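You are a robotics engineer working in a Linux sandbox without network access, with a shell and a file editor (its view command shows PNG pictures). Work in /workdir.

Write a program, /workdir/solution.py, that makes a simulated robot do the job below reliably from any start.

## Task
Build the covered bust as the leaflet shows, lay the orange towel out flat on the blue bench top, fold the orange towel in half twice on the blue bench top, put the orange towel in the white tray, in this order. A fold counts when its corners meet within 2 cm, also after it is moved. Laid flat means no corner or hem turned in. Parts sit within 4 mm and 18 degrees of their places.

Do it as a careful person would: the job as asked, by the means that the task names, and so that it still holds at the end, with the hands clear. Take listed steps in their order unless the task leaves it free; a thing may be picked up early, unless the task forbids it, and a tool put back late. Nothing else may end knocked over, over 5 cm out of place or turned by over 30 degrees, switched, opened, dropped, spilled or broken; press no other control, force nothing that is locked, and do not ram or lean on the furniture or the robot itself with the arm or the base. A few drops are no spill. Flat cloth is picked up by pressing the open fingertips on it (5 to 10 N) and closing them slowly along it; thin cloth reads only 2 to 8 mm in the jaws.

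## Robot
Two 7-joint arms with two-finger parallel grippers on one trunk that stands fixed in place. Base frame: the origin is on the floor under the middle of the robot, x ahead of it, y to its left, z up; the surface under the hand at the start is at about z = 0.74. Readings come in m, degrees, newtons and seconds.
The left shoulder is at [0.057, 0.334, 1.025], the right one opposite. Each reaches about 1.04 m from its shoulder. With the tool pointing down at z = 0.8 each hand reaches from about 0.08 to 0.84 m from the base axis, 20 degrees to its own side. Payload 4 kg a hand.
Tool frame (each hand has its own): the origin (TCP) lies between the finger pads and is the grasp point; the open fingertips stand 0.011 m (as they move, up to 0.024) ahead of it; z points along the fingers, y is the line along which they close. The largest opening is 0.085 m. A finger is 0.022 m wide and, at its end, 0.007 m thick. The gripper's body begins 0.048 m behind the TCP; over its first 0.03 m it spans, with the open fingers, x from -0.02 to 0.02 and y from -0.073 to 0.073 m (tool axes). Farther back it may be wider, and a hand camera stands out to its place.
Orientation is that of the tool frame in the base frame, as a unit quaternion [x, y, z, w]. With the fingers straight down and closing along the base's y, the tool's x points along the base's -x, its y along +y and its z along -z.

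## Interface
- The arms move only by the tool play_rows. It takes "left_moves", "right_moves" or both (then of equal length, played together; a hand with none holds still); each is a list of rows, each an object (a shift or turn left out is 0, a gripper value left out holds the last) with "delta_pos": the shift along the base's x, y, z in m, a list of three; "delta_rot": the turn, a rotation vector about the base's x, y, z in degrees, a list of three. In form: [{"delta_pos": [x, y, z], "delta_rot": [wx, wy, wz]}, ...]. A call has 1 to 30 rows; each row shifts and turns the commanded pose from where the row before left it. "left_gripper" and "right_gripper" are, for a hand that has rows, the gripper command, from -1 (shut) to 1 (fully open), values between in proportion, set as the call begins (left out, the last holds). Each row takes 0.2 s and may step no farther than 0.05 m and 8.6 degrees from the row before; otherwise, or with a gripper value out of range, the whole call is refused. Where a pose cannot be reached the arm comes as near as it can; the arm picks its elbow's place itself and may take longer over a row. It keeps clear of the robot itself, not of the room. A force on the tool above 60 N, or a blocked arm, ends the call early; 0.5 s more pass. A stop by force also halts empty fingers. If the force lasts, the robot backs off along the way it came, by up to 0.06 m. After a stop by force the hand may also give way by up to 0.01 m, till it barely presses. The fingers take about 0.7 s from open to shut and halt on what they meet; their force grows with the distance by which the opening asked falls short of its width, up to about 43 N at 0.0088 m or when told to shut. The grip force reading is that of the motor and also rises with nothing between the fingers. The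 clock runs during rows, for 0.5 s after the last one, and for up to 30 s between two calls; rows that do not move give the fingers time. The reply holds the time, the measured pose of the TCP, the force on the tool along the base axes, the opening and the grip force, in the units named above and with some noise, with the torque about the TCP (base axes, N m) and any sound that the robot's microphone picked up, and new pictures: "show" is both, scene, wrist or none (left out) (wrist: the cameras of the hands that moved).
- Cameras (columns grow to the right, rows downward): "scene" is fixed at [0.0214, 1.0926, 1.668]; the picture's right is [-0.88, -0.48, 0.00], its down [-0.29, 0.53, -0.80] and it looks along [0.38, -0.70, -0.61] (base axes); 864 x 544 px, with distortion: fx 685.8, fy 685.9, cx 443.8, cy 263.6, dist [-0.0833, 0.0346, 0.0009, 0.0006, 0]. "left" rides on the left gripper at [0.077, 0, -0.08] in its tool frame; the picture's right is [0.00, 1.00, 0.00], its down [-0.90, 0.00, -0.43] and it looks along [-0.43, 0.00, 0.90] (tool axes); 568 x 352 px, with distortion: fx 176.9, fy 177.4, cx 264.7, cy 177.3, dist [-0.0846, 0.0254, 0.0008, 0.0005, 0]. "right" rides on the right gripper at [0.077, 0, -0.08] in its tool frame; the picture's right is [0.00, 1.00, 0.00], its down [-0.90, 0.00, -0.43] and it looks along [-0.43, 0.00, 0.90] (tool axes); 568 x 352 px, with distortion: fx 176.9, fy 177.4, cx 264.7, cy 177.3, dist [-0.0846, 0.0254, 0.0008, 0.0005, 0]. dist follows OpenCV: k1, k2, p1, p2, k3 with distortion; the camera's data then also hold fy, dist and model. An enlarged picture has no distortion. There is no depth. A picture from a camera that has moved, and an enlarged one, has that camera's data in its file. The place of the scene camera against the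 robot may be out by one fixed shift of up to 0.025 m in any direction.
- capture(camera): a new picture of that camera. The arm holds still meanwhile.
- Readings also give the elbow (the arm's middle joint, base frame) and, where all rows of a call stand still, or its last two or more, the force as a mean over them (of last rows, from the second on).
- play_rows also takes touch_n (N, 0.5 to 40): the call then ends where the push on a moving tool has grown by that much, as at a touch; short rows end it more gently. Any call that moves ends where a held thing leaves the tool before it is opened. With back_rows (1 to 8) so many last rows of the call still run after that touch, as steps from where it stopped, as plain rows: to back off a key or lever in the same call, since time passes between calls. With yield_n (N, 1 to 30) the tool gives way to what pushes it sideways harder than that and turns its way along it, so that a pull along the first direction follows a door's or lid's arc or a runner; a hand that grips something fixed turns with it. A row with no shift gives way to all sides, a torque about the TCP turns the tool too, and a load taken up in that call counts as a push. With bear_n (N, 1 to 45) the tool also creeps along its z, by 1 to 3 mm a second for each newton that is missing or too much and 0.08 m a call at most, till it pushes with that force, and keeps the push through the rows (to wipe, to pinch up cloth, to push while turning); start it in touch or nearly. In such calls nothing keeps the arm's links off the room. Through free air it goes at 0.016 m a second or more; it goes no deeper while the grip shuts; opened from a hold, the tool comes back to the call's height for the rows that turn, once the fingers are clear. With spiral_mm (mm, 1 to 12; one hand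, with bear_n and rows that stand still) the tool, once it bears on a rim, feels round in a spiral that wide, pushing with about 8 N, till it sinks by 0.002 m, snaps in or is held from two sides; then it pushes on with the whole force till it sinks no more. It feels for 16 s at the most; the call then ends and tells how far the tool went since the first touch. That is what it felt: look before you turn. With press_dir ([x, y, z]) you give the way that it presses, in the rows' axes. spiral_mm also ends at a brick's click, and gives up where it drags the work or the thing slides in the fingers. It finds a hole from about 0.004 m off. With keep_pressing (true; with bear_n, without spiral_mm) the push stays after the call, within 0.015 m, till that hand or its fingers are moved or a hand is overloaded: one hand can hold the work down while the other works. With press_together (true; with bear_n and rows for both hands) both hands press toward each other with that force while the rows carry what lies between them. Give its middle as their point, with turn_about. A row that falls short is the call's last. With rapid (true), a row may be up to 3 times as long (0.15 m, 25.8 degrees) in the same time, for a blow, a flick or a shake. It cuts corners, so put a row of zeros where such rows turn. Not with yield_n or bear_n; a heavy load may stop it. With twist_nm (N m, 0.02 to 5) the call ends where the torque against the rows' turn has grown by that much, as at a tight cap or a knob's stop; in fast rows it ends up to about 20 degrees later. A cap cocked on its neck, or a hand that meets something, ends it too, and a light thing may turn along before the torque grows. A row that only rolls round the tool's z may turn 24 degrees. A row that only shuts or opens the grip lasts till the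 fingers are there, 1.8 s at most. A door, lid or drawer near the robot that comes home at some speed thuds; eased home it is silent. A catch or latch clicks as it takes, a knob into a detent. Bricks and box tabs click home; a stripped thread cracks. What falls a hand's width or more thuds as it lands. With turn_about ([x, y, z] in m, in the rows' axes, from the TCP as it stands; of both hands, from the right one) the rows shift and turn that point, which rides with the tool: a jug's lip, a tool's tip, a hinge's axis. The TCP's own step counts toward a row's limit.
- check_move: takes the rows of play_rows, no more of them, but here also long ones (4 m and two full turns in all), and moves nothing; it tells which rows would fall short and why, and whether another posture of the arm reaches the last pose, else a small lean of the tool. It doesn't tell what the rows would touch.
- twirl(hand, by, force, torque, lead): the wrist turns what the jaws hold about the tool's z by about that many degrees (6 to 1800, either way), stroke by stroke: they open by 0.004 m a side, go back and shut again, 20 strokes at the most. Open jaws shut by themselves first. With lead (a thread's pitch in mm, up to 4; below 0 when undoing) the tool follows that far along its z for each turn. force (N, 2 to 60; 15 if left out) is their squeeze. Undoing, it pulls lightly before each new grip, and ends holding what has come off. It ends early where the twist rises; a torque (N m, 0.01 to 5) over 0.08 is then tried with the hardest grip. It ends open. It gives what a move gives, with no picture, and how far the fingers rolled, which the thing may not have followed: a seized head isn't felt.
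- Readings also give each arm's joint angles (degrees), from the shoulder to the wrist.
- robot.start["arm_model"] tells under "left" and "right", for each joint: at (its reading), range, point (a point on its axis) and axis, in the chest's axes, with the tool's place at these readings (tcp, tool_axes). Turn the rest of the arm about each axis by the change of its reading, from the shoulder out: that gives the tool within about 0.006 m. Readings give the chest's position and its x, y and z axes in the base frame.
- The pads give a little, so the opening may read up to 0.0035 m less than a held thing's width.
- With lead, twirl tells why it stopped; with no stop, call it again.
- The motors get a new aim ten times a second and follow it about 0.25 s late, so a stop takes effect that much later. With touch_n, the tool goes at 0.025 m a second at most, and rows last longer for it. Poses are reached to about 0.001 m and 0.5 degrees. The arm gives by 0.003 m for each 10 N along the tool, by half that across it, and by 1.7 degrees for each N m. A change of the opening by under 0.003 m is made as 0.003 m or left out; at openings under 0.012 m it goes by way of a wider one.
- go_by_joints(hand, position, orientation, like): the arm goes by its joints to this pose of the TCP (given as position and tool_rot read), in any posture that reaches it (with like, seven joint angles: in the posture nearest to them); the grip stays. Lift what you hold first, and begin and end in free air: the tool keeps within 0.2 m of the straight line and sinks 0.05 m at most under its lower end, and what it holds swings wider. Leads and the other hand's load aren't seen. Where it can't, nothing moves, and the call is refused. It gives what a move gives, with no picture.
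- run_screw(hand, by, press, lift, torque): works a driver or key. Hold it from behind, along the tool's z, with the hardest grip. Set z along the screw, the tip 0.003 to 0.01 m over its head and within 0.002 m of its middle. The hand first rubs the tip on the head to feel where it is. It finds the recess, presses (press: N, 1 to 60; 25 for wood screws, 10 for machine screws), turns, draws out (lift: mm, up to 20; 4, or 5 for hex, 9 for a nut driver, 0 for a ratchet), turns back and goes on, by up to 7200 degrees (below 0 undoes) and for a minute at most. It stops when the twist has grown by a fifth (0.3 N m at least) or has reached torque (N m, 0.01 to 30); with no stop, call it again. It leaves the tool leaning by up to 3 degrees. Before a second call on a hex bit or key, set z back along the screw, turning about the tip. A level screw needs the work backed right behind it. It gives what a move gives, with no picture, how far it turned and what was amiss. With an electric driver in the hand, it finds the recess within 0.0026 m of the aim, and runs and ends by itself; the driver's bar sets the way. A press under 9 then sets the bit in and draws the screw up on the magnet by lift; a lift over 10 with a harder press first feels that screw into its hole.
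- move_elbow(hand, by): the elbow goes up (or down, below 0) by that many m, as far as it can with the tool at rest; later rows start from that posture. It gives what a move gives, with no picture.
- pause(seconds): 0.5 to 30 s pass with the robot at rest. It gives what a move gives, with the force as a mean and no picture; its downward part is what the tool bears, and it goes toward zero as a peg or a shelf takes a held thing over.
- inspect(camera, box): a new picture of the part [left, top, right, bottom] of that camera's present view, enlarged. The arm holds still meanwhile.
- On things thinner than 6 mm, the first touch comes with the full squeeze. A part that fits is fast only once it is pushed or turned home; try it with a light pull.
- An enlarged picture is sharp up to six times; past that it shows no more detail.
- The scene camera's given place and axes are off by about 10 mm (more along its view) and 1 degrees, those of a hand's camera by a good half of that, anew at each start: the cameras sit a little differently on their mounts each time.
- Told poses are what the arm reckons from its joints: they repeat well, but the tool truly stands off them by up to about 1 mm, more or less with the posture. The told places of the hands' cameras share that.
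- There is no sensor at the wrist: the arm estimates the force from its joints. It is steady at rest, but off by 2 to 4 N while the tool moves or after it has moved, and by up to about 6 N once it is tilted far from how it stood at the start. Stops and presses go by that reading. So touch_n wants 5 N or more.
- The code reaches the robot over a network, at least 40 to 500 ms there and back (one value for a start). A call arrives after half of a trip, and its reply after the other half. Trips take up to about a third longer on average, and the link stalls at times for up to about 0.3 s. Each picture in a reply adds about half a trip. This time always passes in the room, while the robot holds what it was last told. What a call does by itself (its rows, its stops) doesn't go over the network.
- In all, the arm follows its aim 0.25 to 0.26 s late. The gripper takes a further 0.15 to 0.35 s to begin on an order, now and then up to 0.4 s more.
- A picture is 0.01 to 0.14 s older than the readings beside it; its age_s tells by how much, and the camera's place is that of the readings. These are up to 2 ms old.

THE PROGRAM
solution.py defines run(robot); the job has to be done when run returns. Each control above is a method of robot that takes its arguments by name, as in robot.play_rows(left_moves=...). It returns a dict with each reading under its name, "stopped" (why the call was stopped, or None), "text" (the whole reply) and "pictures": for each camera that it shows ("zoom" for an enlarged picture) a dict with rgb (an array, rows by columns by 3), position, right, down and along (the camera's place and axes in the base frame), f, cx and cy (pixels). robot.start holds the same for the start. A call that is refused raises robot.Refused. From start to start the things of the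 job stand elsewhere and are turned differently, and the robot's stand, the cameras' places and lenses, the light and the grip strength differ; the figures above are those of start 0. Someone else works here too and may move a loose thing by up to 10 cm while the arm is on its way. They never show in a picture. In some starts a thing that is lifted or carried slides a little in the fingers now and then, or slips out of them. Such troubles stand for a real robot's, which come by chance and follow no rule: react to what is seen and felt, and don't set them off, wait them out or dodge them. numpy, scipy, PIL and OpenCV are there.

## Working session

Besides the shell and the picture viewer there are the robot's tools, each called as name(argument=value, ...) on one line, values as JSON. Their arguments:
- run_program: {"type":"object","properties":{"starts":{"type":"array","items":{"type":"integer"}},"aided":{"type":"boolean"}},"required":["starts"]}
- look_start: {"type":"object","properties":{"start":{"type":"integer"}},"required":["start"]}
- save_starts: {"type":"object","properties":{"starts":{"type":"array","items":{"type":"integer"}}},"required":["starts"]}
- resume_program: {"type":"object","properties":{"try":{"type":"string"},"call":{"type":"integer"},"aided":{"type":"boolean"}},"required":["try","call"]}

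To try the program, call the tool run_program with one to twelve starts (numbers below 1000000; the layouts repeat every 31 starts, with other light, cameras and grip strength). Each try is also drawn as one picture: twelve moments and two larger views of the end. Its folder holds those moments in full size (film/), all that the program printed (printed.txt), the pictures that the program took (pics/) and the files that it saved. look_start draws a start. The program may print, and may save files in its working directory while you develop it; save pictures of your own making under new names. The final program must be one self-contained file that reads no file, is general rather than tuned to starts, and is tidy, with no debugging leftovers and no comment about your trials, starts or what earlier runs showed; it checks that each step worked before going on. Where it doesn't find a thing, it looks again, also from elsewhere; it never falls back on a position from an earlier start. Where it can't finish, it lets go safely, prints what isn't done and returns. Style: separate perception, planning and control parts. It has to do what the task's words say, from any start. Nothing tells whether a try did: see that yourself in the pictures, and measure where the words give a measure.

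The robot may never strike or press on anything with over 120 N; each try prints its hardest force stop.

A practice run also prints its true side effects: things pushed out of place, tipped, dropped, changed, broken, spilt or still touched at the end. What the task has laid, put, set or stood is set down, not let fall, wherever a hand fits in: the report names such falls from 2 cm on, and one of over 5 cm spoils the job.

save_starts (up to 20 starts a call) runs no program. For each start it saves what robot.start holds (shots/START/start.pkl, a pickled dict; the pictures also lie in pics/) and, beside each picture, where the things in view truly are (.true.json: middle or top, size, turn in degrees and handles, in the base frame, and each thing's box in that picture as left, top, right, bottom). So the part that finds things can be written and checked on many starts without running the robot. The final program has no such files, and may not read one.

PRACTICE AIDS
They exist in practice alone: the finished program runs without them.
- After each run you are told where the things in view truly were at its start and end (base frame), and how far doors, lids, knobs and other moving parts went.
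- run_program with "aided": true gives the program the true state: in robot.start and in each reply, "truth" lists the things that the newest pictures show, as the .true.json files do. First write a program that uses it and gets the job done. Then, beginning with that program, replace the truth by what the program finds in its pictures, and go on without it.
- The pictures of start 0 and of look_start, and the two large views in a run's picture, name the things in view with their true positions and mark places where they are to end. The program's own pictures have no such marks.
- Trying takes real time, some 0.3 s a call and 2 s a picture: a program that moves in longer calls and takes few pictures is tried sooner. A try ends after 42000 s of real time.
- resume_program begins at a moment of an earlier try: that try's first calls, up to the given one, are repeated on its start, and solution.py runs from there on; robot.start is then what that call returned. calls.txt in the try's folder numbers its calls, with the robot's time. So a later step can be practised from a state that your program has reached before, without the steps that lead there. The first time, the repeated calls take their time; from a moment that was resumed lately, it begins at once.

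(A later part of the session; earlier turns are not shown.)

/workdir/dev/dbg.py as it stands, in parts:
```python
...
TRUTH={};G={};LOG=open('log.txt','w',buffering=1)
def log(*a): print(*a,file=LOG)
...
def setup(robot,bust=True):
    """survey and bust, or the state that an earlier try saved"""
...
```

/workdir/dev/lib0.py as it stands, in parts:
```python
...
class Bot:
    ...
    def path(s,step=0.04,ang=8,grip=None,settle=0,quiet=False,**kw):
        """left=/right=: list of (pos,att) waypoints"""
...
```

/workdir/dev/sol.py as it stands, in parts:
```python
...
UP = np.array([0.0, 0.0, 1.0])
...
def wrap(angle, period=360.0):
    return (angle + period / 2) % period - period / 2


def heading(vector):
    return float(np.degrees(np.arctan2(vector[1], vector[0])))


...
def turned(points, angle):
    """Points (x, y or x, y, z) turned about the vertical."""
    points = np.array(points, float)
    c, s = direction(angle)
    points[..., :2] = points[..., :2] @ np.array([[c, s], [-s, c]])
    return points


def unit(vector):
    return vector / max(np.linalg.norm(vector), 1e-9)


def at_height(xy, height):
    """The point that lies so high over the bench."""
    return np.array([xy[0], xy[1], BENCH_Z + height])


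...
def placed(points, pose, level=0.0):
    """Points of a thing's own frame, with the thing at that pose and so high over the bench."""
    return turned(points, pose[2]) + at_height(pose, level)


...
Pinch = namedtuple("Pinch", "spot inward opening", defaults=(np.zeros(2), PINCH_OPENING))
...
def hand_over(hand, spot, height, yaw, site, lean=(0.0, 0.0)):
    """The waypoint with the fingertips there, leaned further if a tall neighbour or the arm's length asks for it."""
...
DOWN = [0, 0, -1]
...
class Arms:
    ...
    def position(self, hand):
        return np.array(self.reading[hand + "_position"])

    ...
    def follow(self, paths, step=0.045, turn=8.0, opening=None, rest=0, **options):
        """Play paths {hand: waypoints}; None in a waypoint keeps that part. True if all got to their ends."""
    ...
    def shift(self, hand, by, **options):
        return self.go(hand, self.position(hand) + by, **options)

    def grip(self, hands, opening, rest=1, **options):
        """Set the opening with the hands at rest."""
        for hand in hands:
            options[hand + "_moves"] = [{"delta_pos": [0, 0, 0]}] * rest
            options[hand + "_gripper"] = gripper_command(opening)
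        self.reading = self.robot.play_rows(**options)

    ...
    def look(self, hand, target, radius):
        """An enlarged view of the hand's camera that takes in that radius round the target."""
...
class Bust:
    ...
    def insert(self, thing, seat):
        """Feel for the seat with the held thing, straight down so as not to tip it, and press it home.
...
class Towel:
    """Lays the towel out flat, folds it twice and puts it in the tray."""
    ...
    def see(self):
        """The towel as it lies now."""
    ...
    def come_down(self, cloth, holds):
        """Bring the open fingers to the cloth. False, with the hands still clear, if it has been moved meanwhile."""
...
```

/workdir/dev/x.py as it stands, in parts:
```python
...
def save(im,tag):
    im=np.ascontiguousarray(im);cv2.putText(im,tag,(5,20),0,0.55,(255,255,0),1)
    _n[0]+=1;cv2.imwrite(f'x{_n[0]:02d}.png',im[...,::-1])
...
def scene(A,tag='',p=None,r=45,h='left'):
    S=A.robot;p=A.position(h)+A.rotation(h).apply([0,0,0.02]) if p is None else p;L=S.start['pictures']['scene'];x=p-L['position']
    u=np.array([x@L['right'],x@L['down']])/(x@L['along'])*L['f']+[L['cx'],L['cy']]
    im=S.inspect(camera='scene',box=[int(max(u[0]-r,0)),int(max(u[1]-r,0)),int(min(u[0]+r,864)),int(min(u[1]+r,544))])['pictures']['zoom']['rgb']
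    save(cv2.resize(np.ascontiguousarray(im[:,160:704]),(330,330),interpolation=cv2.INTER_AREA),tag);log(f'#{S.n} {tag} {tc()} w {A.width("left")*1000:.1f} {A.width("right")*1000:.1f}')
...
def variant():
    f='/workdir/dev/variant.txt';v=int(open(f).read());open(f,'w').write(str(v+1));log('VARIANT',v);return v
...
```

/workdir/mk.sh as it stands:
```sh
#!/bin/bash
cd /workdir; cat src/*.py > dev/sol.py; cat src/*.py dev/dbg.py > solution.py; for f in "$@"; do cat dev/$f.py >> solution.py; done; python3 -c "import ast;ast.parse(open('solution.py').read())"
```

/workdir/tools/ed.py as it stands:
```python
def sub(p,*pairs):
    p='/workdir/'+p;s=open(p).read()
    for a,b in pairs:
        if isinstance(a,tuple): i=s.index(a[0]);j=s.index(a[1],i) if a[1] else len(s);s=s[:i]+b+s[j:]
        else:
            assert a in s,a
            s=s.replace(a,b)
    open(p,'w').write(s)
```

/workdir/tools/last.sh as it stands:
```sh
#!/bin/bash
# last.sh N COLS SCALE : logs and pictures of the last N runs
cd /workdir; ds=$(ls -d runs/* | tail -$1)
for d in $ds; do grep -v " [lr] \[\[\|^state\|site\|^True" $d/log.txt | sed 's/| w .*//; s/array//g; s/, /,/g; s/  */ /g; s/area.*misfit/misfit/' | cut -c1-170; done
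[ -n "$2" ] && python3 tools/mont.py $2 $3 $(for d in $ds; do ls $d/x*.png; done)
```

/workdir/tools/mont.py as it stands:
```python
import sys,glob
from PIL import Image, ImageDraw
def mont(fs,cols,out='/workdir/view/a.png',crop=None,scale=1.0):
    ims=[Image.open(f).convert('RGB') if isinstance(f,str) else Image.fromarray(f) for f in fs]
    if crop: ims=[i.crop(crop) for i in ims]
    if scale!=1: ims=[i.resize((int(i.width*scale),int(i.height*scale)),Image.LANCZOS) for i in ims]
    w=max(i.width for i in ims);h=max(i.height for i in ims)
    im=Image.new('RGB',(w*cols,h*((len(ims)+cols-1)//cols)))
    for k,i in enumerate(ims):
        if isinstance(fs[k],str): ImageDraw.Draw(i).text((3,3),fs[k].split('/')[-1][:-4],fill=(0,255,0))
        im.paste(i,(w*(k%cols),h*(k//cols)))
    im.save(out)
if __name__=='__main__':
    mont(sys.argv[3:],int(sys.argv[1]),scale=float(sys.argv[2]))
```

View /workdir/view/a.png

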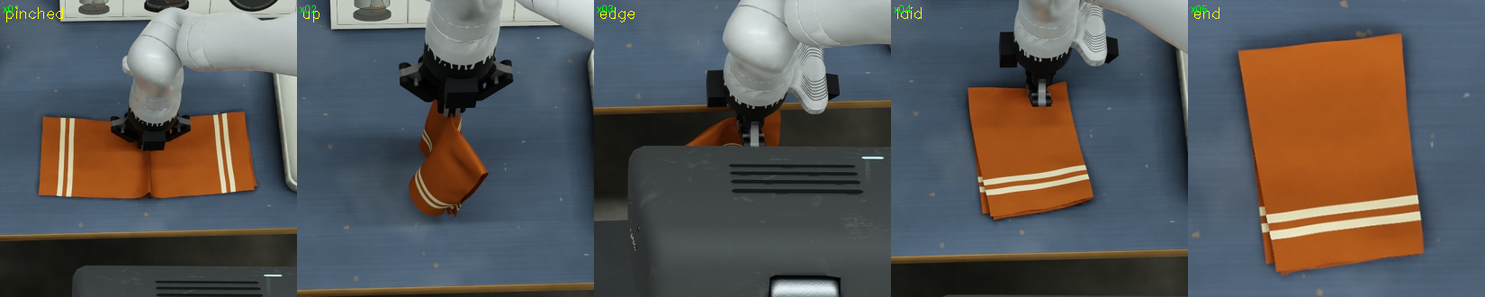

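```bash
cd /workdir
cat > dev/e12.py <<'E'
def packet():
    c=np.array(TRUTH['orange towel']['own_corners'])*1000;c=c[np.argsort(c[:,2])];return (c-np.r_[c[0,:2],740]).round().astype(int).tolist()
def stow3(T,c,side,inset,opening,force,yawoff=0):
    A=T.arms;h='right';site=T.site;tray=T.place.plan.tray;q,_=c.quadrilateral
    ahead=unit(q[2]+q[3]-q[0]-q[1]);right=turned(ahead,-90);spot=q[2:].mean(0)-inset*ahead+side*right
    end=placed([side,-0.092,0],tray)[:2]*0+tray[:2]+[-side,-0.09]
    length,way=np.linalg.norm(end-spot),unit(end-spot);path=[]
    for g in np.linspace(0,length,15):
        p=spot+g*way;lag=2*np.arctan(np.tan(np.radians(wrap(heading(ahead)-heading(way)))/2)*np.exp(-g/0.11))
        z=np.interp(p[1]-tray[1],[-0.09,0,0.06,0.15,0.2],[0.012,0.035,0.05,0.05,0.02])
        path.append(hand_over(h,p,z if g else 0,heading(way)+np.degrees(lag)+yawoff,site))
    holds={h:(Pinch(spot,opening=opening),path[0])}
    T.come_down(c,holds)
    A.grip([h],opening,rest=5,bear_n=force,press_dir=DOWN)
    for s in range(1,5): A.grip([h],opening*(1-s/4),rest=2,bear_n=force,press_dir=DOWN)
    scene(A,'pinched',r=70,p=A.position(h)-[0.06,0,0])
    A.follow({h:path[1:9]},step=0.015);scene(A,'rim',r=70,p=A.position(h)+[0,0.06,-0.03])
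    A.follow({h:path[9:]},step=0.015);scene(A,'in',r=70,p=A.position(h)+[0,0.08,-0.02])
    A.grip([h],opening/2,rest=2);A.grip([h],opening,rest=2);A.shift(h,0.07*UP,step=0.015)
    T.near=tray[:2]
def endview(T):
    A=T.arms;T.see();log('PACKET',packet());save(cv2.resize(A.look('right' if T.near[1]<=0 else 'left',at_height(T.near,0),0.15).rgb[:,108:460],(330,330)),'end')
def run(robot):
    S,A,P=setup(robot);T=Towel(P);T.folds=2;v=variant();T.near=np.array([T.site.front+0.13,T.site.middle])
    c=T.see();log('PACKET',packet())
    stow3(T,c,*[(0,0.011,0.05,7),(0.03,0.011,0.04,7),(0,0.008,0.03,7)][v%3])
    endview(T)
E
./mk.sh x e12; echo 0 > dev/variant.txt
```

```text
(no output)
```

resume_program(try="057_start15", call=215, aided=true)

```text
start 15: the program ran to its end; ended at 438 s after 27 calls; force stops 0; side effects: none; picture: runs/061_start15/film.png
truly, at the start (base frame, m): walnut plinth middle [0.523, 0.395, 0.761], turned 13.0 degrees; grey bust neck middle [0.5, 0.1, 0.772], turned 60.0 degrees; grey bust head middle [0.587, 0.105, 0.773], turned -51.0 degrees; clear dust cover middle [0.652, 0.386, 0.825], turned 167.0 degrees; orange towel middle [0.698, -0.164, 0.757], its own corners [[0.67, -0.119, 0.741], [0.8, -0.104, 0.753], [0.765, -0.185, 0.774], [0.596, -0.252, 0.741]], 32% lying open; blue bench top top [0.77, -0.1, 0.74], turned -90.0 degrees; white tray top [0.61, -0.47, 0.744], turned -90.0 degrees; bust stand middle [0.715, 0.19, 0.757], turned -90.0 degrees; white tray middle [0.61, -0.47, 0.755], turned -90.0 degrees
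truly, at the end (base frame, m): walnut plinth middle [0.716, 0.167, 0.781], turned -1.0 degrees; grey bust neck middle [0.716, 0.172, 0.814], turned -92.0 degrees; grey bust head middle [0.718, 0.198, 0.863], turned -94.0 degrees; clear dust cover middle [0.716, 0.188, 0.839], turned 166.0 degrees; orange towel middle [0.616, -0.483, 0.748], its own corners [[0.674, -0.398, 0.745], [0.668, -0.387, 0.745], [0.678, -0.385, 0.747], [0.681, -0.395, 0.753]], 26% lying open; blue bench top top [0.77, -0.1, 0.74], turned -90.0 degrees; white tray top [0.61, -0.47, 0.744], turned -90.0 degrees; white tray middle [0.61, -0.47, 0.755], turned -90.0 degrees
```

resume_program(try="057_start15", call=215, aided=true)

```text
start 15: the program ran to its end; ended at 437 s after 27 calls; force stops 0; side effects: none; picture: runs/062_start15/film.png
truly, at the start (base frame, m): walnut plinth middle [0.523, 0.395, 0.761], turned 13.0 degrees; grey bust neck middle [0.5, 0.1, 0.772], turned 60.0 degrees; grey bust head middle [0.587, 0.105, 0.773], turned -51.0 degrees; clear dust cover middle [0.652, 0.386, 0.825], turned 167.0 degrees; orange towel middle [0.698, -0.164, 0.757], its own corners [[0.67, -0.119, 0.741], [0.8, -0.104, 0.753], [0.765, -0.185, 0.774], [0.596, -0.252, 0.741]], 32% lying open; blue bench top top [0.77, -0.1, 0.74], turned -90.0 degrees; white tray top [0.61, -0.47, 0.744], turned -90.0 degrees; bust stand middle [0.715, 0.19, 0.757], turned -90.0 degrees; white tray middle [0.61, -0.47, 0.755], turned -90.0 degrees
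truly, at the end (base frame, m): walnut plinth middle [0.716, 0.167, 0.781], turned -1.0 degrees; grey bust neck middle [0.716, 0.172, 0.814], turned -92.0 degrees; grey bust head middle [0.718, 0.198, 0.863], turned -94.0 degrees; clear dust cover middle [0.716, 0.188, 0.839], turned 166.0 degrees; orange towel middle [0.599, -0.463, 0.75], its own corners [[0.644, -0.36, 0.764], [0.631, -0.359, 0.773], [0.612, -0.364, 0.766], [0.63, -0.386, 0.755]], 27% lying open; blue bench top top [0.77, -0.1, 0.74], turned -90.0 degrees; white tray top [0.61, -0.47, 0.744], turned -90.0 degrees; white tray middle [0.61, -0.47, 0.755], turned -90.0 degrees
```

resume_program(try="057_start15", call=215, aided=true)

```text
start 15: the program ran to its end; ended at 436 s after 29 calls; force stops 0; side effects: none; picture: runs/063_start15/film.png
truly, at the start (base frame, m): walnut plinth middle [0.523, 0.395, 0.761], turned 13.0 degrees; grey bust neck middle [0.5, 0.1, 0.772], turned 60.0 degrees; grey bust head middle [0.587, 0.105, 0.773], turned -51.0 degrees; clear dust cover middle [0.652, 0.386, 0.825], turned 167.0 degrees; orange towel middle [0.698, -0.164, 0.757], its own corners [[0.67, -0.119, 0.741], [0.8, -0.104, 0.753], [0.765, -0.185, 0.774], [0.596, -0.252, 0.741]], 32% lying open; blue bench top top [0.77, -0.1, 0.74], turned -90.0 degrees; white tray top [0.61, -0.47, 0.744], turned -90.0 degrees; bust stand middle [0.715, 0.19, 0.757], turned -90.0 degrees; white tray middle [0.61, -0.47, 0.755], turned -90.0 degrees
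truly, at the end (base frame, m): walnut plinth middle [0.716, 0.167, 0.781], turned -1.0 degrees; grey bust neck middle [0.716, 0.172, 0.814], turned -92.0 degrees; grey bust head middle [0.718, 0.198, 0.863], turned -94.0 degrees; clear dust cover middle [0.716, 0.188, 0.839], turned 166.0 degrees; orange towel middle [0.572, -0.124, 0.744], its own corners [[0.488, -0.056, 0.741], [0.479, -0.067, 0.741], [0.479, -0.058, 0.743], [0.491, -0.053, 0.748]], 27% lying open; blue bench top top [0.77, -0.1, 0.74], turned -90.0 degrees; white tray top [0.61, -0.47, 0.744], turned -90.0 degrees
```

```bash
cd /workdir; tools/last.sh 3 4 0.9
```

```text
VARIANT 0
#6 t395 VIEW1 [[487,-57,1],[478,-68,1],[477,-60,3],[484,-56,9]] open 0.27 top 23 SPREAD 16 misfit 5 sides [191.1 138.6 186.9 136.9]
PACKET [[0,0,1],[-9,-11,1],[-10,-3,3],[-3,1,9]]
#17 pinched [[497,-56,1],[488,-67,1],[487,-59,4],[495,-55,9]] open 0.23 top 36 w 85.1 6.3
#19 rim [[651,-210,1],[637,-205,1],[644,-201,3],[651,-208,9]] open 0.22 top 75 w 85.1 4.4
#21 in [[674,-399,5],[668,-389,5],[678,-387,7],[681,-397,12]] open 0.24 top 35 w 85.1 4.4
#26 t437 VIEW2 [[674,-398,5],[668,-387,5],[678,-385,7],[681,-395,13]] open 0.26 top 22 SPREAD 17 misfit 6 sides [141.5 186.5 134.4 194.6]
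PACKET [[0,0,5],[-6,11,5],[4,13,7],[7,3,13]]
VARIANT 1
#6 t395 VIEW1 [[487,-57,1],[478,-68,1],[477,-60,3],[484,-56,9]] open 0.27 top 23 SPREAD 16 misfit 5 sides [190.2 138.6 186.1 136.9]
PACKET [[0,0,1],[-9,-11,1],[-10,-3,3],[-3,1,9]]
#17 pinched [[490,-57,1],[481,-69,2],[481,-71,6],[497,-68,9]] open 0.25 top 31 w 85.1 1.9
#19 rim [[626,-183,1],[611,-180,4],[597,-193,7],[614,-212,8]] open 0.26 top 68 w 85.1 1.9
#21 in [[644,-360,24],[631,-359,33],[612,-363,27],[630,-386,15]] open 0.27 top 38 w 85.1 1.9
#26 t436 VIEW2 [[644,-360,24],[631,-359,33],[612,-364,26],[630,-386,15]] open 0.27 top 43 SPREAD 32 misfit 17 sides [142.6 191.4 133.6 207.3]
PACKET [[0,0,15],[14,26,24],[-18,22,26],[1,27,33]]
VARIANT 2
#6 t395 VIEW1 [[487,-57,1],[478,-68,1],[477,-60,3],[484,-56,9]] open 0.27 top 23 SPREAD 16 misfit 5 sides [190.2 138.6 186.2 136.9]
PACKET [[0,0,1],[-9,-11,1],[-10,-3,3],[-3,1,9]]
#17 pinched [[487,-57,1],[479,-68,1],[478,-59,3],[490,-54,8]] open 0.26 top 29 w 85.1 0.0
#19 rim [[488,-56,1],[479,-67,1],[479,-58,3],[491,-53,8]] open 0.27 top 28 w 85.1 0.0
#21 in [[488,-56,1],[479,-67,1],[479,-58,3],[491,-53,8]] open 0.27 top 28 w 85.1 0.0
#26 t432 VIEW2 [[488,-56,1],[479,-67,1],[479,-58,3],[491,-53,8]] open 0.27 top 28 SPREAD 20 misfit 7 sides [188. 75.9 178.2 78.9]
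#28 t435 VIEW3 [[488,-56,1],[479,-67,1],[479,-58,3],[491,-53,8]] open 0.27 top 28 SPREAD 20 misfit 7 sides [189.8 139. 184.1 134.4]
PACKET [[0,0,1],[-9,-11,1],[-9,-2,3],[3,3,8]]
```

View /workdir/view/a.png

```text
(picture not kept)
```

```bash
cd /workdir
python3 - <<'E'
import sys;sys.path.insert(0,'tools')
from ed import sub
sub('dev/e12.py',("[(0,0.011,0.05,7),(0.03,0.011,0.04,7),(0,0.008,0.03,7)][v%3]","[(0,0.011,0.065,8),(0,0.016,0.078,10),(0,0.011,0.05,7)][v%3]"))
E
./mk.sh x e12; echo 0 > dev/variant.txt
```

```text
(no output)
```

resume_program(try="057_start15", call=215, aided=true)

```text
start 15: the program ran to its end; ended at 436 s after 27 calls; force stops 0; side effects: none; picture: runs/064_start15/film.png
truly, at the start (base frame, m): walnut plinth middle [0.523, 0.395, 0.761], turned 13.0 degrees; grey bust neck middle [0.5, 0.1, 0.772], turned 60.0 degrees; grey bust head middle [0.587, 0.105, 0.773], turned -51.0 degrees; clear dust cover middle [0.652, 0.386, 0.825], turned 167.0 degrees; orange towel middle [0.698, -0.164, 0.757], its own corners [[0.67, -0.119, 0.741], [0.8, -0.104, 0.753], [0.765, -0.185, 0.774], [0.596, -0.252, 0.741]], 32% lying open; blue bench top top [0.77, -0.1, 0.74], turned -90.0 degrees; white tray top [0.61, -0.47, 0.744], turned -90.0 degrees; bust stand middle [0.715, 0.19, 0.757], turned -90.0 degrees; white tray middle [0.61, -0.47, 0.755], turned -90.0 degrees
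truly, at the end (base frame, m): walnut plinth middle [0.716, 0.167, 0.781], turned -1.0 degrees; grey bust neck middle [0.716, 0.172, 0.814], turned -92.0 degrees; grey bust head middle [0.718, 0.198, 0.863], turned -94.0 degrees; clear dust cover middle [0.716, 0.188, 0.839], turned 166.0 degrees; orange towel middle [0.634, -0.484, 0.751], its own corners [[0.714, -0.417, 0.745], [0.706, -0.408, 0.745], [0.714, -0.41, 0.749], [0.714, -0.417, 0.752]], 24% lying open; blue bench top top [0.77, -0.1, 0.74], turned -90.0 degrees; white tray top [0.608, -0.498, 0.744], turned -91.0 degrees; white tray middle [0.608, -0.498, 0.755], turned -91.0 degrees
```

resume_program(try="057_start15", call=215, aided=true)

```text
start 15: the program ran to its end; ended at 436 s after 27 calls; force stops 0; side effects: none; picture: runs/065_start15/film.png
truly, at the start (base frame, m): walnut plinth middle [0.523, 0.395, 0.761], turned 13.0 degrees; grey bust neck middle [0.5, 0.1, 0.772], turned 60.0 degrees; grey bust head middle [0.587, 0.105, 0.773], turned -51.0 degrees; clear dust cover middle [0.652, 0.386, 0.825], turned 167.0 degrees; orange towel middle [0.698, -0.164, 0.757], its own corners [[0.67, -0.119, 0.741], [0.8, -0.104, 0.753], [0.765, -0.185, 0.774], [0.596, -0.252, 0.741]], 32% lying open; blue bench top top [0.77, -0.1, 0.74], turned -90.0 degrees; white tray top [0.61, -0.47, 0.744], turned -90.0 degrees; bust stand middle [0.715, 0.19, 0.757], turned -90.0 degrees; white tray middle [0.61, -0.47, 0.755], turned -90.0 degrees
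truly, at the end (base frame, m): walnut plinth middle [0.716, 0.167, 0.781], turned -1.0 degrees; grey bust neck middle [0.716, 0.172, 0.814], turned -92.0 degrees; grey bust head middle [0.718, 0.198, 0.863], turned -94.0 degrees; clear dust cover middle [0.716, 0.188, 0.839], turned 166.0 degrees; orange towel middle [0.623, -0.487, 0.75], its own corners [[0.696, -0.411, 0.745], [0.69, -0.403, 0.745], [0.698, -0.403, 0.749], [0.698, -0.411, 0.753]], 24% lying open; blue bench top top [0.77, -0.1, 0.74], turned -90.0 degrees; white tray top [0.61, -0.506, 0.744], turned -92.0 degrees; white tray middle [0.61, -0.506, 0.755], turned -92.0 degrees
```

```bash
cd /workdir; echo 0 > dev/variant.txt
```

```text
(no output)
```

resume_program(try="057_start13", call=483, aided=true)

```text
start 13: the program ran to its end; ended at 948 s after 26 calls; force stops 0; side effects: none; picture: runs/066_start13/film.png
truly, at the start (base frame, m): walnut plinth middle [0.518, 0.163, 0.761], turned 136.0 degrees; grey bust neck middle [0.668, 0.194, 0.772], turned -179.0 degrees; grey bust head middle [0.434, 0.306, 0.773], turned -57.0 degrees; clear dust cover middle [0.555, 0.578, 0.825], turned -49.0 degrees; orange towel middle [0.649, 0.035, 0.761], its own corners [[0.603, 0.076, 0.741], [0.726, 0.101, 0.754], [0.687, 0.04, 0.766], [0.551, -0.068, 0.741]], 28% lying open; blue bench top top [0.72, 0.05, 0.74], turned -90.0 degrees; white tray top [0.56, -0.32, 0.744], turned -90.0 degrees; bust stand middle [0.665, 0.34, 0.757], turned -90.0 degrees; white tray middle [0.56, -0.32, 0.755], turned -90.0 degrees
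truly, at the end (base frame, m): walnut plinth middle [0.665, 0.318, 0.781], turned 179.0 degrees; grey bust neck middle [0.665, 0.324, 0.814], turned -92.0 degrees; grey bust head middle [0.665, 0.35, 0.863], turned -92.0 degrees; clear dust cover middle [0.664, 0.338, 0.839], turned -50.0 degrees; orange towel middle [0.566, -0.34, 0.753], its own corners [[0.632, -0.262, 0.745], [0.625, -0.249, 0.749], [0.634, -0.26, 0.748], [0.631, -0.269, 0.758]], 23% lying open; blue bench top top [0.72, 0.05, 0.74], turned -90.0 degrees; white tray top [0.56, -0.333, 0.744], turned -91.0 degrees; white tray middle [0.56, -0.333, 0.755], turned -91.0 degrees; bust stand middle [0.665, 0.34, 0.757], turned -90.0 degrees
```

resume_program(try="057_start13", call=483, aided=true)

```text
start 13: the program ran to its end; ended at 949 s after 26 calls; force stops 0; side effects: none; picture: runs/067_start13/film.png
truly, at the start (base frame, m): walnut plinth middle [0.518, 0.163, 0.761], turned 136.0 degrees; grey bust neck middle [0.668, 0.194, 0.772], turned -179.0 degrees; grey bust head middle [0.434, 0.306, 0.773], turned -57.0 degrees; clear dust cover middle [0.555, 0.578, 0.825], turned -49.0 degrees; orange towel middle [0.649, 0.035, 0.761], its own corners [[0.603, 0.076, 0.741], [0.726, 0.101, 0.754], [0.687, 0.04, 0.766], [0.551, -0.068, 0.741]], 28% lying open; blue bench top top [0.72, 0.05, 0.74], turned -90.0 degrees; white tray top [0.56, -0.32, 0.744], turned -90.0 degrees; bust stand middle [0.665, 0.34, 0.757], turned -90.0 degrees; white tray middle [0.56, -0.32, 0.755], turned -90.0 degrees
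truly, at the end (base frame, m): walnut plinth middle [0.665, 0.318, 0.781], turned 179.0 degrees; grey bust neck middle [0.665, 0.324, 0.814], turned -92.0 degrees; grey bust head middle [0.665, 0.35, 0.863], turned -92.0 degrees; clear dust cover middle [0.664, 0.338, 0.839], turned -50.0 degrees; orange towel middle [0.566, -0.341, 0.752], its own corners [[0.638, -0.268, 0.745], [0.635, -0.258, 0.748], [0.64, -0.261, 0.749], [0.634, -0.269, 0.759]], 23% lying open; blue bench top top [0.72, 0.05, 0.74], turned -90.0 degrees; white tray top [0.56, -0.324, 0.744], turned -90.0 degrees; white tray middle [0.56, -0.324, 0.755], turned -90.0 degrees; bust stand middle [0.665, 0.34, 0.757], turned -90.0 degrees
```

resume_program(try="057_start13", call=483, aided=true)

```text
start 13: the program ran to its end; ended at 949 s after 26 calls; force stops 0; side effects: none; picture: runs/068_start13/film.png
truly, at the start (base frame, m): walnut plinth middle [0.518, 0.163, 0.761], turned 136.0 degrees; grey bust neck middle [0.668, 0.194, 0.772], turned -179.0 degrees; grey bust head middle [0.434, 0.306, 0.773], turned -57.0 degrees; clear dust cover middle [0.555, 0.578, 0.825], turned -49.0 degrees; orange towel middle [0.649, 0.035, 0.761], its own corners [[0.603, 0.076, 0.741], [0.726, 0.101, 0.754], [0.687, 0.04, 0.766], [0.551, -0.068, 0.741]], 28% lying open; blue bench top top [0.72, 0.05, 0.74], turned -90.0 degrees; white tray top [0.56, -0.32, 0.744], turned -90.0 degrees; bust stand middle [0.665, 0.34, 0.757], turned -90.0 degrees; white tray middle [0.56, -0.32, 0.755], turned -90.0 degrees
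truly, at the end (base frame, m): walnut plinth middle [0.665, 0.318, 0.781], turned 179.0 degrees; grey bust neck middle [0.665, 0.324, 0.814], turned -92.0 degrees; grey bust head middle [0.665, 0.35, 0.863], turned -92.0 degrees; clear dust cover middle [0.664, 0.338, 0.839], turned -50.0 degrees; orange towel middle [0.575, -0.344, 0.752], its own corners [[0.652, -0.272, 0.745], [0.649, -0.269, 0.761], [0.655, -0.271, 0.758], [0.649, -0.286, 0.764]], 23% lying open; blue bench top top [0.72, 0.05, 0.74], turned -90.0 degrees; white tray top [0.554, -0.377, 0.744], turned -91.0 degrees; white tray middle [0.554, -0.377, 0.755], turned -91.0 degrees; bust stand middle [0.665, 0.34, 0.757], turned -90.0 degrees
```

```bash
cd /workdir; tools/last.sh 5 8 0.55
```

```text
VARIANT 0
#6 t395 VIEW1 [[487,-57,1],[478,-68,1],[477,-60,3],[484,-56,9]] open 0.27 top 23 SPREAD 16 misfit 5 sides [190.2 138.6 186.1 136.9]
PACKET [[0,0,1],[-9,-11,1],[-10,-3,3],[-3,1,9]]
#17 pinched [[503,-54,1],[493,-65,1],[493,-57,4],[503,-53,6]] open 0.21 top 32 w 85.1 7.8
#19 rim [[687,-225,1],[676,-215,1],[685,-215,4],[689,-225,6]] open 0.19 top 67 w 85.1 6.3
#21 in [[714,-421,5],[707,-412,6],[715,-415,12],[715,-422,12]] open 0.21 top 40 w 85.1 6.3
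#26 t435 VIEW2 [[714,-417,5],[706,-408,5],[714,-410,9],[714,-417,12]] open 0.24 top 36 SPREAD 14 misfit 7 sides [142.4 175. 116.8 192.6]
PACKET [[0,0,5],[-8,9,5],[0,7,9],[0,0,12]]
VARIANT 1
#6 t395 VIEW1 [[487,-57,1],[478,-68,1],[477,-60,3],[484,-56,9]] open 0.27 top 23 SPREAD 16 misfit 5 sides [190.2 138.6 186.2 136.9]
PACKET [[0,0,1],[-9,-11,1],[-10,-3,3],[-3,1,9]]
#17 pinched [[499,-56,1],[489,-67,1],[489,-58,4],[498,-55,7]] open 0.2 top 36 w 85.1 6.3
#19 rim [[671,-223,1],[660,-213,1],[668,-213,3],[673,-221,5]] open 0.19 top 74 w 85.1 5.6
#21 in [[695,-415,5],[690,-407,7],[698,-408,12],[698,-416,12]] open 0.2 top 42 w 85.1 5.6
#26 t436 VIEW2 [[696,-411,5],[690,-403,5],[698,-403,9],[698,-411,13]] open 0.24 top 32 SPREAD 14 misfit 5 sides [144.8 182.4 111.2 190.2]
PACKET [[0,0,5],[-6,8,5],[2,8,9],[2,0,13]]
VARIANT 0
#6 t912 VIEW1 [[445,100,1],[430,92,3],[431,97,4],[440,92,15]] open 0.26 top 22 SPREAD 17 misfit 4 sides [187.9 135.1 186.5 135.1]
PACKET [[0,0,1],[-15,-8,3],[-14,-3,4],[-5,-8,15]]
#16 pinched [[453,98,1],[437,90,2],[438,95,3],[448,90,14]] open 0.22 top 31 w 85.1 8.3
#18 rim [[621,-82,1],[612,-67,3],[618,-75,3],[616,-84,13]] open 0.18 top 71 w 85.1 6.1
#20 in [[631,-266,5],[625,-253,9],[633,-263,7],[630,-273,17]] open 0.2 top 42 w 85.1 6.1
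#25 t948 VIEW2 [[632,-262,5],[625,-249,9],[634,-260,8],[631,-269,18]] open 0.23 top 35 SPREAD 23 misfit 13 sides [136.5 179.6 112.6 193.9]
PACKET [[0,0,5],[2,2,8],[-7,13,9],[-1,-7,18]]
VARIANT 1
#6 t912 VIEW1 [[445,100,1],[430,92,3],[431,97,4],[440,92,15]] open 0.26 top 22 SPREAD 17 misfit 5 sides [188.4 135. 186.5 135.3]
PACKET [[0,0,1],[-15,-8,3],[-14,-3,4],[-5,-8,15]]
#16 pinched [[453,99,1],[438,92,2],[439,97,4],[448,92,15]] open 0.21 top 37 w 85.1 7.0
#18 rim [[622,-86,1],[614,-75,4],[619,-77,5],[614,-88,15]] open 0.18 top 74 w 85.1 5.8
#20 in [[638,-271,5],[635,-260,8],[640,-263,8],[633,-272,19]] open 0.2 top 45 w 85.1 5.8
#25 t948 VIEW2 [[638,-268,5],[635,-258,8],[640,-261,9],[634,-269,19]] open 0.23 top 40 SPREAD 16 misfit 8 sides [142. 194.5 106.2 177.7]
PACKET [[0,0,5],[-3,10,8],[2,7,9],[-4,-1,19]]
VARIANT 2
#6 t912 VIEW1 [[445,100,1],[430,92,3],[431,97,4],[440,92,15]] open 0.26 top 22 SPREAD 17 misfit 4 sides [188.1 135.1 186.4 135. ]
PACKET [[0,0,1],[-15,-8,3],[-14,-3,4],[-5,-8,15]]
#16 pinched [[448,99,1],[434,91,3],[436,96,4],[448,92,15]] open 0.24 top 26 w 85.1 9.6
#18 rim [[626,-79,1],[616,-66,4],[622,-68,5],[619,-80,15]] open 0.2 top 63 w 85.1 6.4
#20 in [[652,-272,15],[650,-269,30],[655,-273,24],[650,-288,27]] open 0.21 top 46 w 85.1 6.4
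#25 t949 VIEW2 [[652,-272,5],[649,-269,21],[655,-271,18],[649,-286,24]] open 0.23 top 47 SPREAD 24 misfit 7 sides [142.4 163.7 124.1 179.1]
PACKET [[0,0,5],[3,1,18],[-3,3,21],[-3,-14,24]]
```

View /workdir/view/a.png

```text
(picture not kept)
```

```bash
cd /workdir
cat > dev/e13.py <<'E'
def packet():
    c=np.array(TRUTH['orange towel']['own_corners'])*1000;c=c[np.argsort(c[:,2])];return (c-np.r_[c[0,:2],740]).round().astype(int).tolist()
def stow4(T,c,inset,opening,force,H,spread,lean=0):
    A=T.arms;h='right';site=T.site;tray=T.place.plan.tray;q,_=c.quadrilateral
    ahead=unit(q[2]+q[3]-q[0]-q[1]);spot=q[2:].mean(0)-inset*ahead
    W=lambda p,z,yaw,l=0:hand_over(h,np.array(p),z,yaw,site,(-l,0))
    holds={h:(Pinch(spot,opening=opening),W(spot,0,heading(ahead)))}
    T.come_down(c,holds)
    A.grip([h],opening,rest=5,bear_n=force,press_dir=DOWN)
    for s in range(1,5): A.grip([h],opening*(1-s/4),rest=2,bear_n=force,press_dir=DOWN)
    t=tray[:2]
    A.follow({h:[W(spot,0.06,heading(ahead)),W(spot-0.03*ahead,H,heading(ahead),lean)]},step=0.015);scene(A,'up',r=80,p=A.position(h)-[0.03,0,0.08])
    A.follow({h:[W(t+[0.0,0],H,0,lean)]},step=0.02,rest=2);scene(A,'over',r=80,p=A.position(h)-[0.03,0,0.08])
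    A.follow({h:[W(t+[0.02,0],0.12,0,lean),W(t+[0.06,0],0.05,0),W(t+[0.075,0],0.009,0)]},step=0.012);scene(A,'in',r=80,p=A.position(h)-[0.08,0,0.02])
    if spread:
        A.grip([h],0,rest=3,bear_n=spread,press_dir=DOWN)
        for s in range(1,4): A.grip([h],opening*s/3,rest=2,bear_n=spread,press_dir=DOWN)
    else: A.grip([h],opening/2,rest=2);A.grip([h],opening,rest=2)
    A.shift(h,0.07*UP,step=0.015)
    T.near=tray[:2]
def endview(T):
    A=T.arms;T.see();log('PACKET',packet(),TRUTH['white tray']['centre']);save(cv2.resize(A.look('right' if T.near[1]<=0 else 'left',at_height(T.near,0),0.15).rgb[:,108:460],(330,330)),'end')
def run(robot):
    S,A,P=setup(robot);T=Towel(P);T.folds=2;v=variant();T.near=np.array([T.site.front+0.13,T.site.middle])
    c=T.see();log('PACKET',packet())
    stow4(T,c,*[(0.016,0.072,9,0.21,4),(0.022,0.072,9,0.21,4,15)][v%2])
    endview(T)
E
./mk.sh x e13; echo 0 > dev/variant.txt
```

```text
(no output)
```

resume_program(try="057_start13", call=483, aided=true)

```text
start 13: the program ran to its end; ended at 960 s after 30 calls; force stops 0; side effects: none; picture: runs/069_start13/film.png
truly, at the start (base frame, m): walnut plinth middle [0.518, 0.163, 0.761], turned 136.0 degrees; grey bust neck middle [0.668, 0.194, 0.772], turned -179.0 degrees; grey bust head middle [0.434, 0.306, 0.773], turned -57.0 degrees; clear dust cover middle [0.555, 0.578, 0.825], turned -49.0 degrees; orange towel middle [0.649, 0.035, 0.761], its own corners [[0.603, 0.076, 0.741], [0.726, 0.101, 0.754], [0.687, 0.04, 0.766], [0.551, -0.068, 0.741]], 28% lying open; blue bench top top [0.72, 0.05, 0.74], turned -90.0 degrees; white tray top [0.56, -0.32, 0.744], turned -90.0 degrees; bust stand middle [0.665, 0.34, 0.757], turned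 -90.0 degrees; white tray middle [0.56, -0.32, 0.755], turned -90.0 degrees
truly, at the end (base frame, m): walnut plinth middle [0.665, 0.318, 0.781], turned 179.0 degrees; grey bust neck middle [0.665, 0.324, 0.814], turned -92.0 degrees; grey bust head middle [0.665, 0.35, 0.863], turned -92.0 degrees; clear dust cover middle [0.664, 0.338, 0.839], turned -50.0 degrees; orange towel middle [0.573, -0.319, 0.756], its own corners [[0.583, -0.284, 0.745], [0.541, -0.276, 0.745], [0.555, -0.262, 0.745], [0.512, -0.234, 0.751]], 21% lying open; blue bench top top [0.72, 0.05, 0.74], turned -90.0 degrees; white tray top [0.56, -0.32, 0.744], turned -90.0 degrees; white tray middle [0.56, -0.32, 0.755], turned -90.0 degrees; bust stand middle [0.665, 0.34, 0.757], turned -90.0 degrees
```

resume_program(try="057_start13", call=483, aided=true)

```text
start 13: the program ran to its end; ended at 955 s after 30 calls; force stops 0; side effects: none; picture: runs/070_start13/film.png
truly, at the start (base frame, m): walnut plinth middle [0.518, 0.163, 0.761], turned 136.0 degrees; grey bust neck middle [0.668, 0.194, 0.772], turned -179.0 degrees; grey bust head middle [0.434, 0.306, 0.773], turned -57.0 degrees; clear dust cover middle [0.555, 0.578, 0.825], turned -49.0 degrees; orange towel middle [0.649, 0.035, 0.761], its own corners [[0.603, 0.076, 0.741], [0.726, 0.101, 0.754], [0.687, 0.04, 0.766], [0.551, -0.068, 0.741]], 28% lying open; blue bench top top [0.72, 0.05, 0.74], turned -90.0 degrees; white tray top [0.56, -0.32, 0.744], turned -90.0 degrees; bust stand middle [0.665, 0.34, 0.757], turned -90.0 degrees; white tray middle [0.56, -0.32, 0.755], turned -90.0 degrees
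truly, at the end (base frame, m): walnut plinth middle [0.665, 0.318, 0.781], turned 179.0 degrees; grey bust neck middle [0.665, 0.324, 0.814], turned -92.0 degrees; grey bust head middle [0.665, 0.35, 0.863], turned -92.0 degrees; clear dust cover middle [0.664, 0.338, 0.839], turned -50.0 degrees; orange towel middle [0.578, -0.318, 0.752], its own corners [[0.562, -0.272, 0.745], [0.519, -0.277, 0.745], [0.527, -0.254, 0.746], [0.502, -0.248, 0.763]], 24% lying open; blue bench top top [0.72, 0.05, 0.74], turned -90.0 degrees; white tray top [0.56, -0.32, 0.744], turned -90.0 degrees; white tray middle [0.56, -0.32, 0.755], turned -90.0 degrees; bust stand middle [0.665, 0.34, 0.757], turned -90.0 degrees
```

resume_program(try="057_start15", call=215, aided=true)

```text
start 15: the program ran to its end; ended at 441 s after 30 calls; force stops 0; side effects: none; picture: runs/071_start15/film.png
truly, at the start (base frame, m): walnut plinth middle [0.523, 0.395, 0.761], turned 13.0 degrees; grey bust neck middle [0.5, 0.1, 0.772], turned 60.0 degrees; grey bust head middle [0.587, 0.105, 0.773], turned -51.0 degrees; clear dust cover middle [0.652, 0.386, 0.825], turned 167.0 degrees; orange towel middle [0.698, -0.164, 0.757], its own corners [[0.67, -0.119, 0.741], [0.8, -0.104, 0.753], [0.765, -0.185, 0.774], [0.596, -0.252, 0.741]], 32% lying open; blue bench top top [0.77, -0.1, 0.74], turned -90.0 degrees; white tray top [0.61, -0.47, 0.744], turned -90.0 degrees; bust stand middle [0.715, 0.19, 0.757], turned -90.0 degrees; white tray middle [0.61, -0.47, 0.755], turned -90.0 degrees
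truly, at the end (base frame, m): walnut plinth middle [0.716, 0.167, 0.781], turned -1.0 degrees; grey bust neck middle [0.716, 0.172, 0.814], turned -92.0 degrees; grey bust head middle [0.718, 0.198, 0.863], turned -94.0 degrees; clear dust cover middle [0.716, 0.188, 0.839], turned 166.0 degrees; orange towel middle [0.623, -0.446, 0.754], its own corners [[0.609, -0.378, 0.745], [0.602, -0.38, 0.745], [0.606, -0.37, 0.745], [0.595, -0.36, 0.747]], 22% lying open; blue bench top top [0.77, -0.1, 0.74], turned -90.0 degrees; white tray top [0.61, -0.47, 0.744], turned -90.0 degrees; white tray middle [0.61, -0.47, 0.755], turned -90.0 degrees
```

```bash
cd /workdir; tools/last.sh 3 4 0.8
```

```text
VARIANT 0
#6 t912 VIEW1 [[445,100,1],[430,92,3],[431,97,4],[440,92,15]] open 0.26 top 22 SPREAD 17 misfit 5 sides [188.4 135. 186.5 135.3]
PACKET [[0,0,1],[-15,-8,3],[-14,-3,4],[-5,-8,15]]
#17 up [[536,65,74],[517,69,76],[519,70,78],[515,83,96]] open 0.12 top 228 w 85.1 7.0
#19 over [[555,-281,81],[534,-273,79],[535,-271,82],[533,-259,100]] open 0.11 top 234 w 85.1 7.0
#21 in [[584,-284,5],[541,-276,5],[555,-262,5],[512,-235,9]] open 0.19 top 40 w 85.1 7.0
#29 t960 VIEW2 [[583,-284,5],[541,-276,5],[555,-262,5],[512,-234,11]] open 0.21 top 41 misfit 15 sides [185.4 144.5 177.8 93.4]
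PACKET [[0,0,5],[-42,8,5],[-28,22,5],[-71,50,11]] [0.56,-0.32,0.755]
VARIANT 1
#6 t912 VIEW1 [[445,100,1],[430,92,3],[431,97,4],[440,92,15]] open 0.26 top 22 SPREAD 17 misfit 4 sides [188.1 135.1 186.4 135. ]
PACKET [[0,0,1],[-15,-8,3],[-14,-3,4],[-5,-8,15]]
#17 up [[503,55,92],[480,50,94],[482,53,97],[472,60,114]] open 0.12 top 237 w 85.1 7.0
#19 over [[520,-282,96],[496,-282,97],[498,-279,101],[490,-269,118]] open 0.12 top 243 w 85.1 7.0
#21 in [[564,-277,5],[520,-279,5],[529,-256,5],[507,-248,24]] open 0.19 top 35 w 85.1 7.0
#29 t955 VIEW2 [[562,-272,5],[519,-277,5],[527,-254,6],[502,-248,23]] open 0.24 top 32 SPREAD 67 misfit 7 sides [188.1 138.5 173.4 118.1]
PACKET [[0,0,5],[-43,-5,5],[-35,18,6],[-60,24,23]] [0.56,-0.32,0.755]
VARIANT 2
#6 t395 VIEW1 [[487,-57,1],[478,-68,1],[477,-60,3],[484,-56,9]] open 0.27 top 23 SPREAD 16 misfit 5 sides [190.2 138.6 186.1 136.9]
PACKET [[0,0,1],[-9,-11,1],[-10,-3,3],[-3,1,9]]
#18 up [[550,-71,74],[549,-70,80],[543,-60,86],[549,-51,106]] open 0.12 top 230 w 85.1 6.7
#20 over [[596,-391,78],[594,-390,84],[595,-379,90],[603,-374,110]] open 0.11 top 236 w 85.1 6.3
#22 in [[609,-378,5],[602,-380,5],[606,-370,5],[596,-360,7]] open 0.18 top 41 w 85.1 6.3
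#29 t440 VIEW2 [[609,-378,5],[602,-380,5],[606,-370,5],[595,-360,7]] open 0.22 top 39 SPREAD 23 misfit 9 sides [161.9 147.2 165.5 112.6]
PACKET [[0,0,5],[-7,-2,5],[-3,8,5],[-14,18,7]] [0.61,-0.47,0.755]
```

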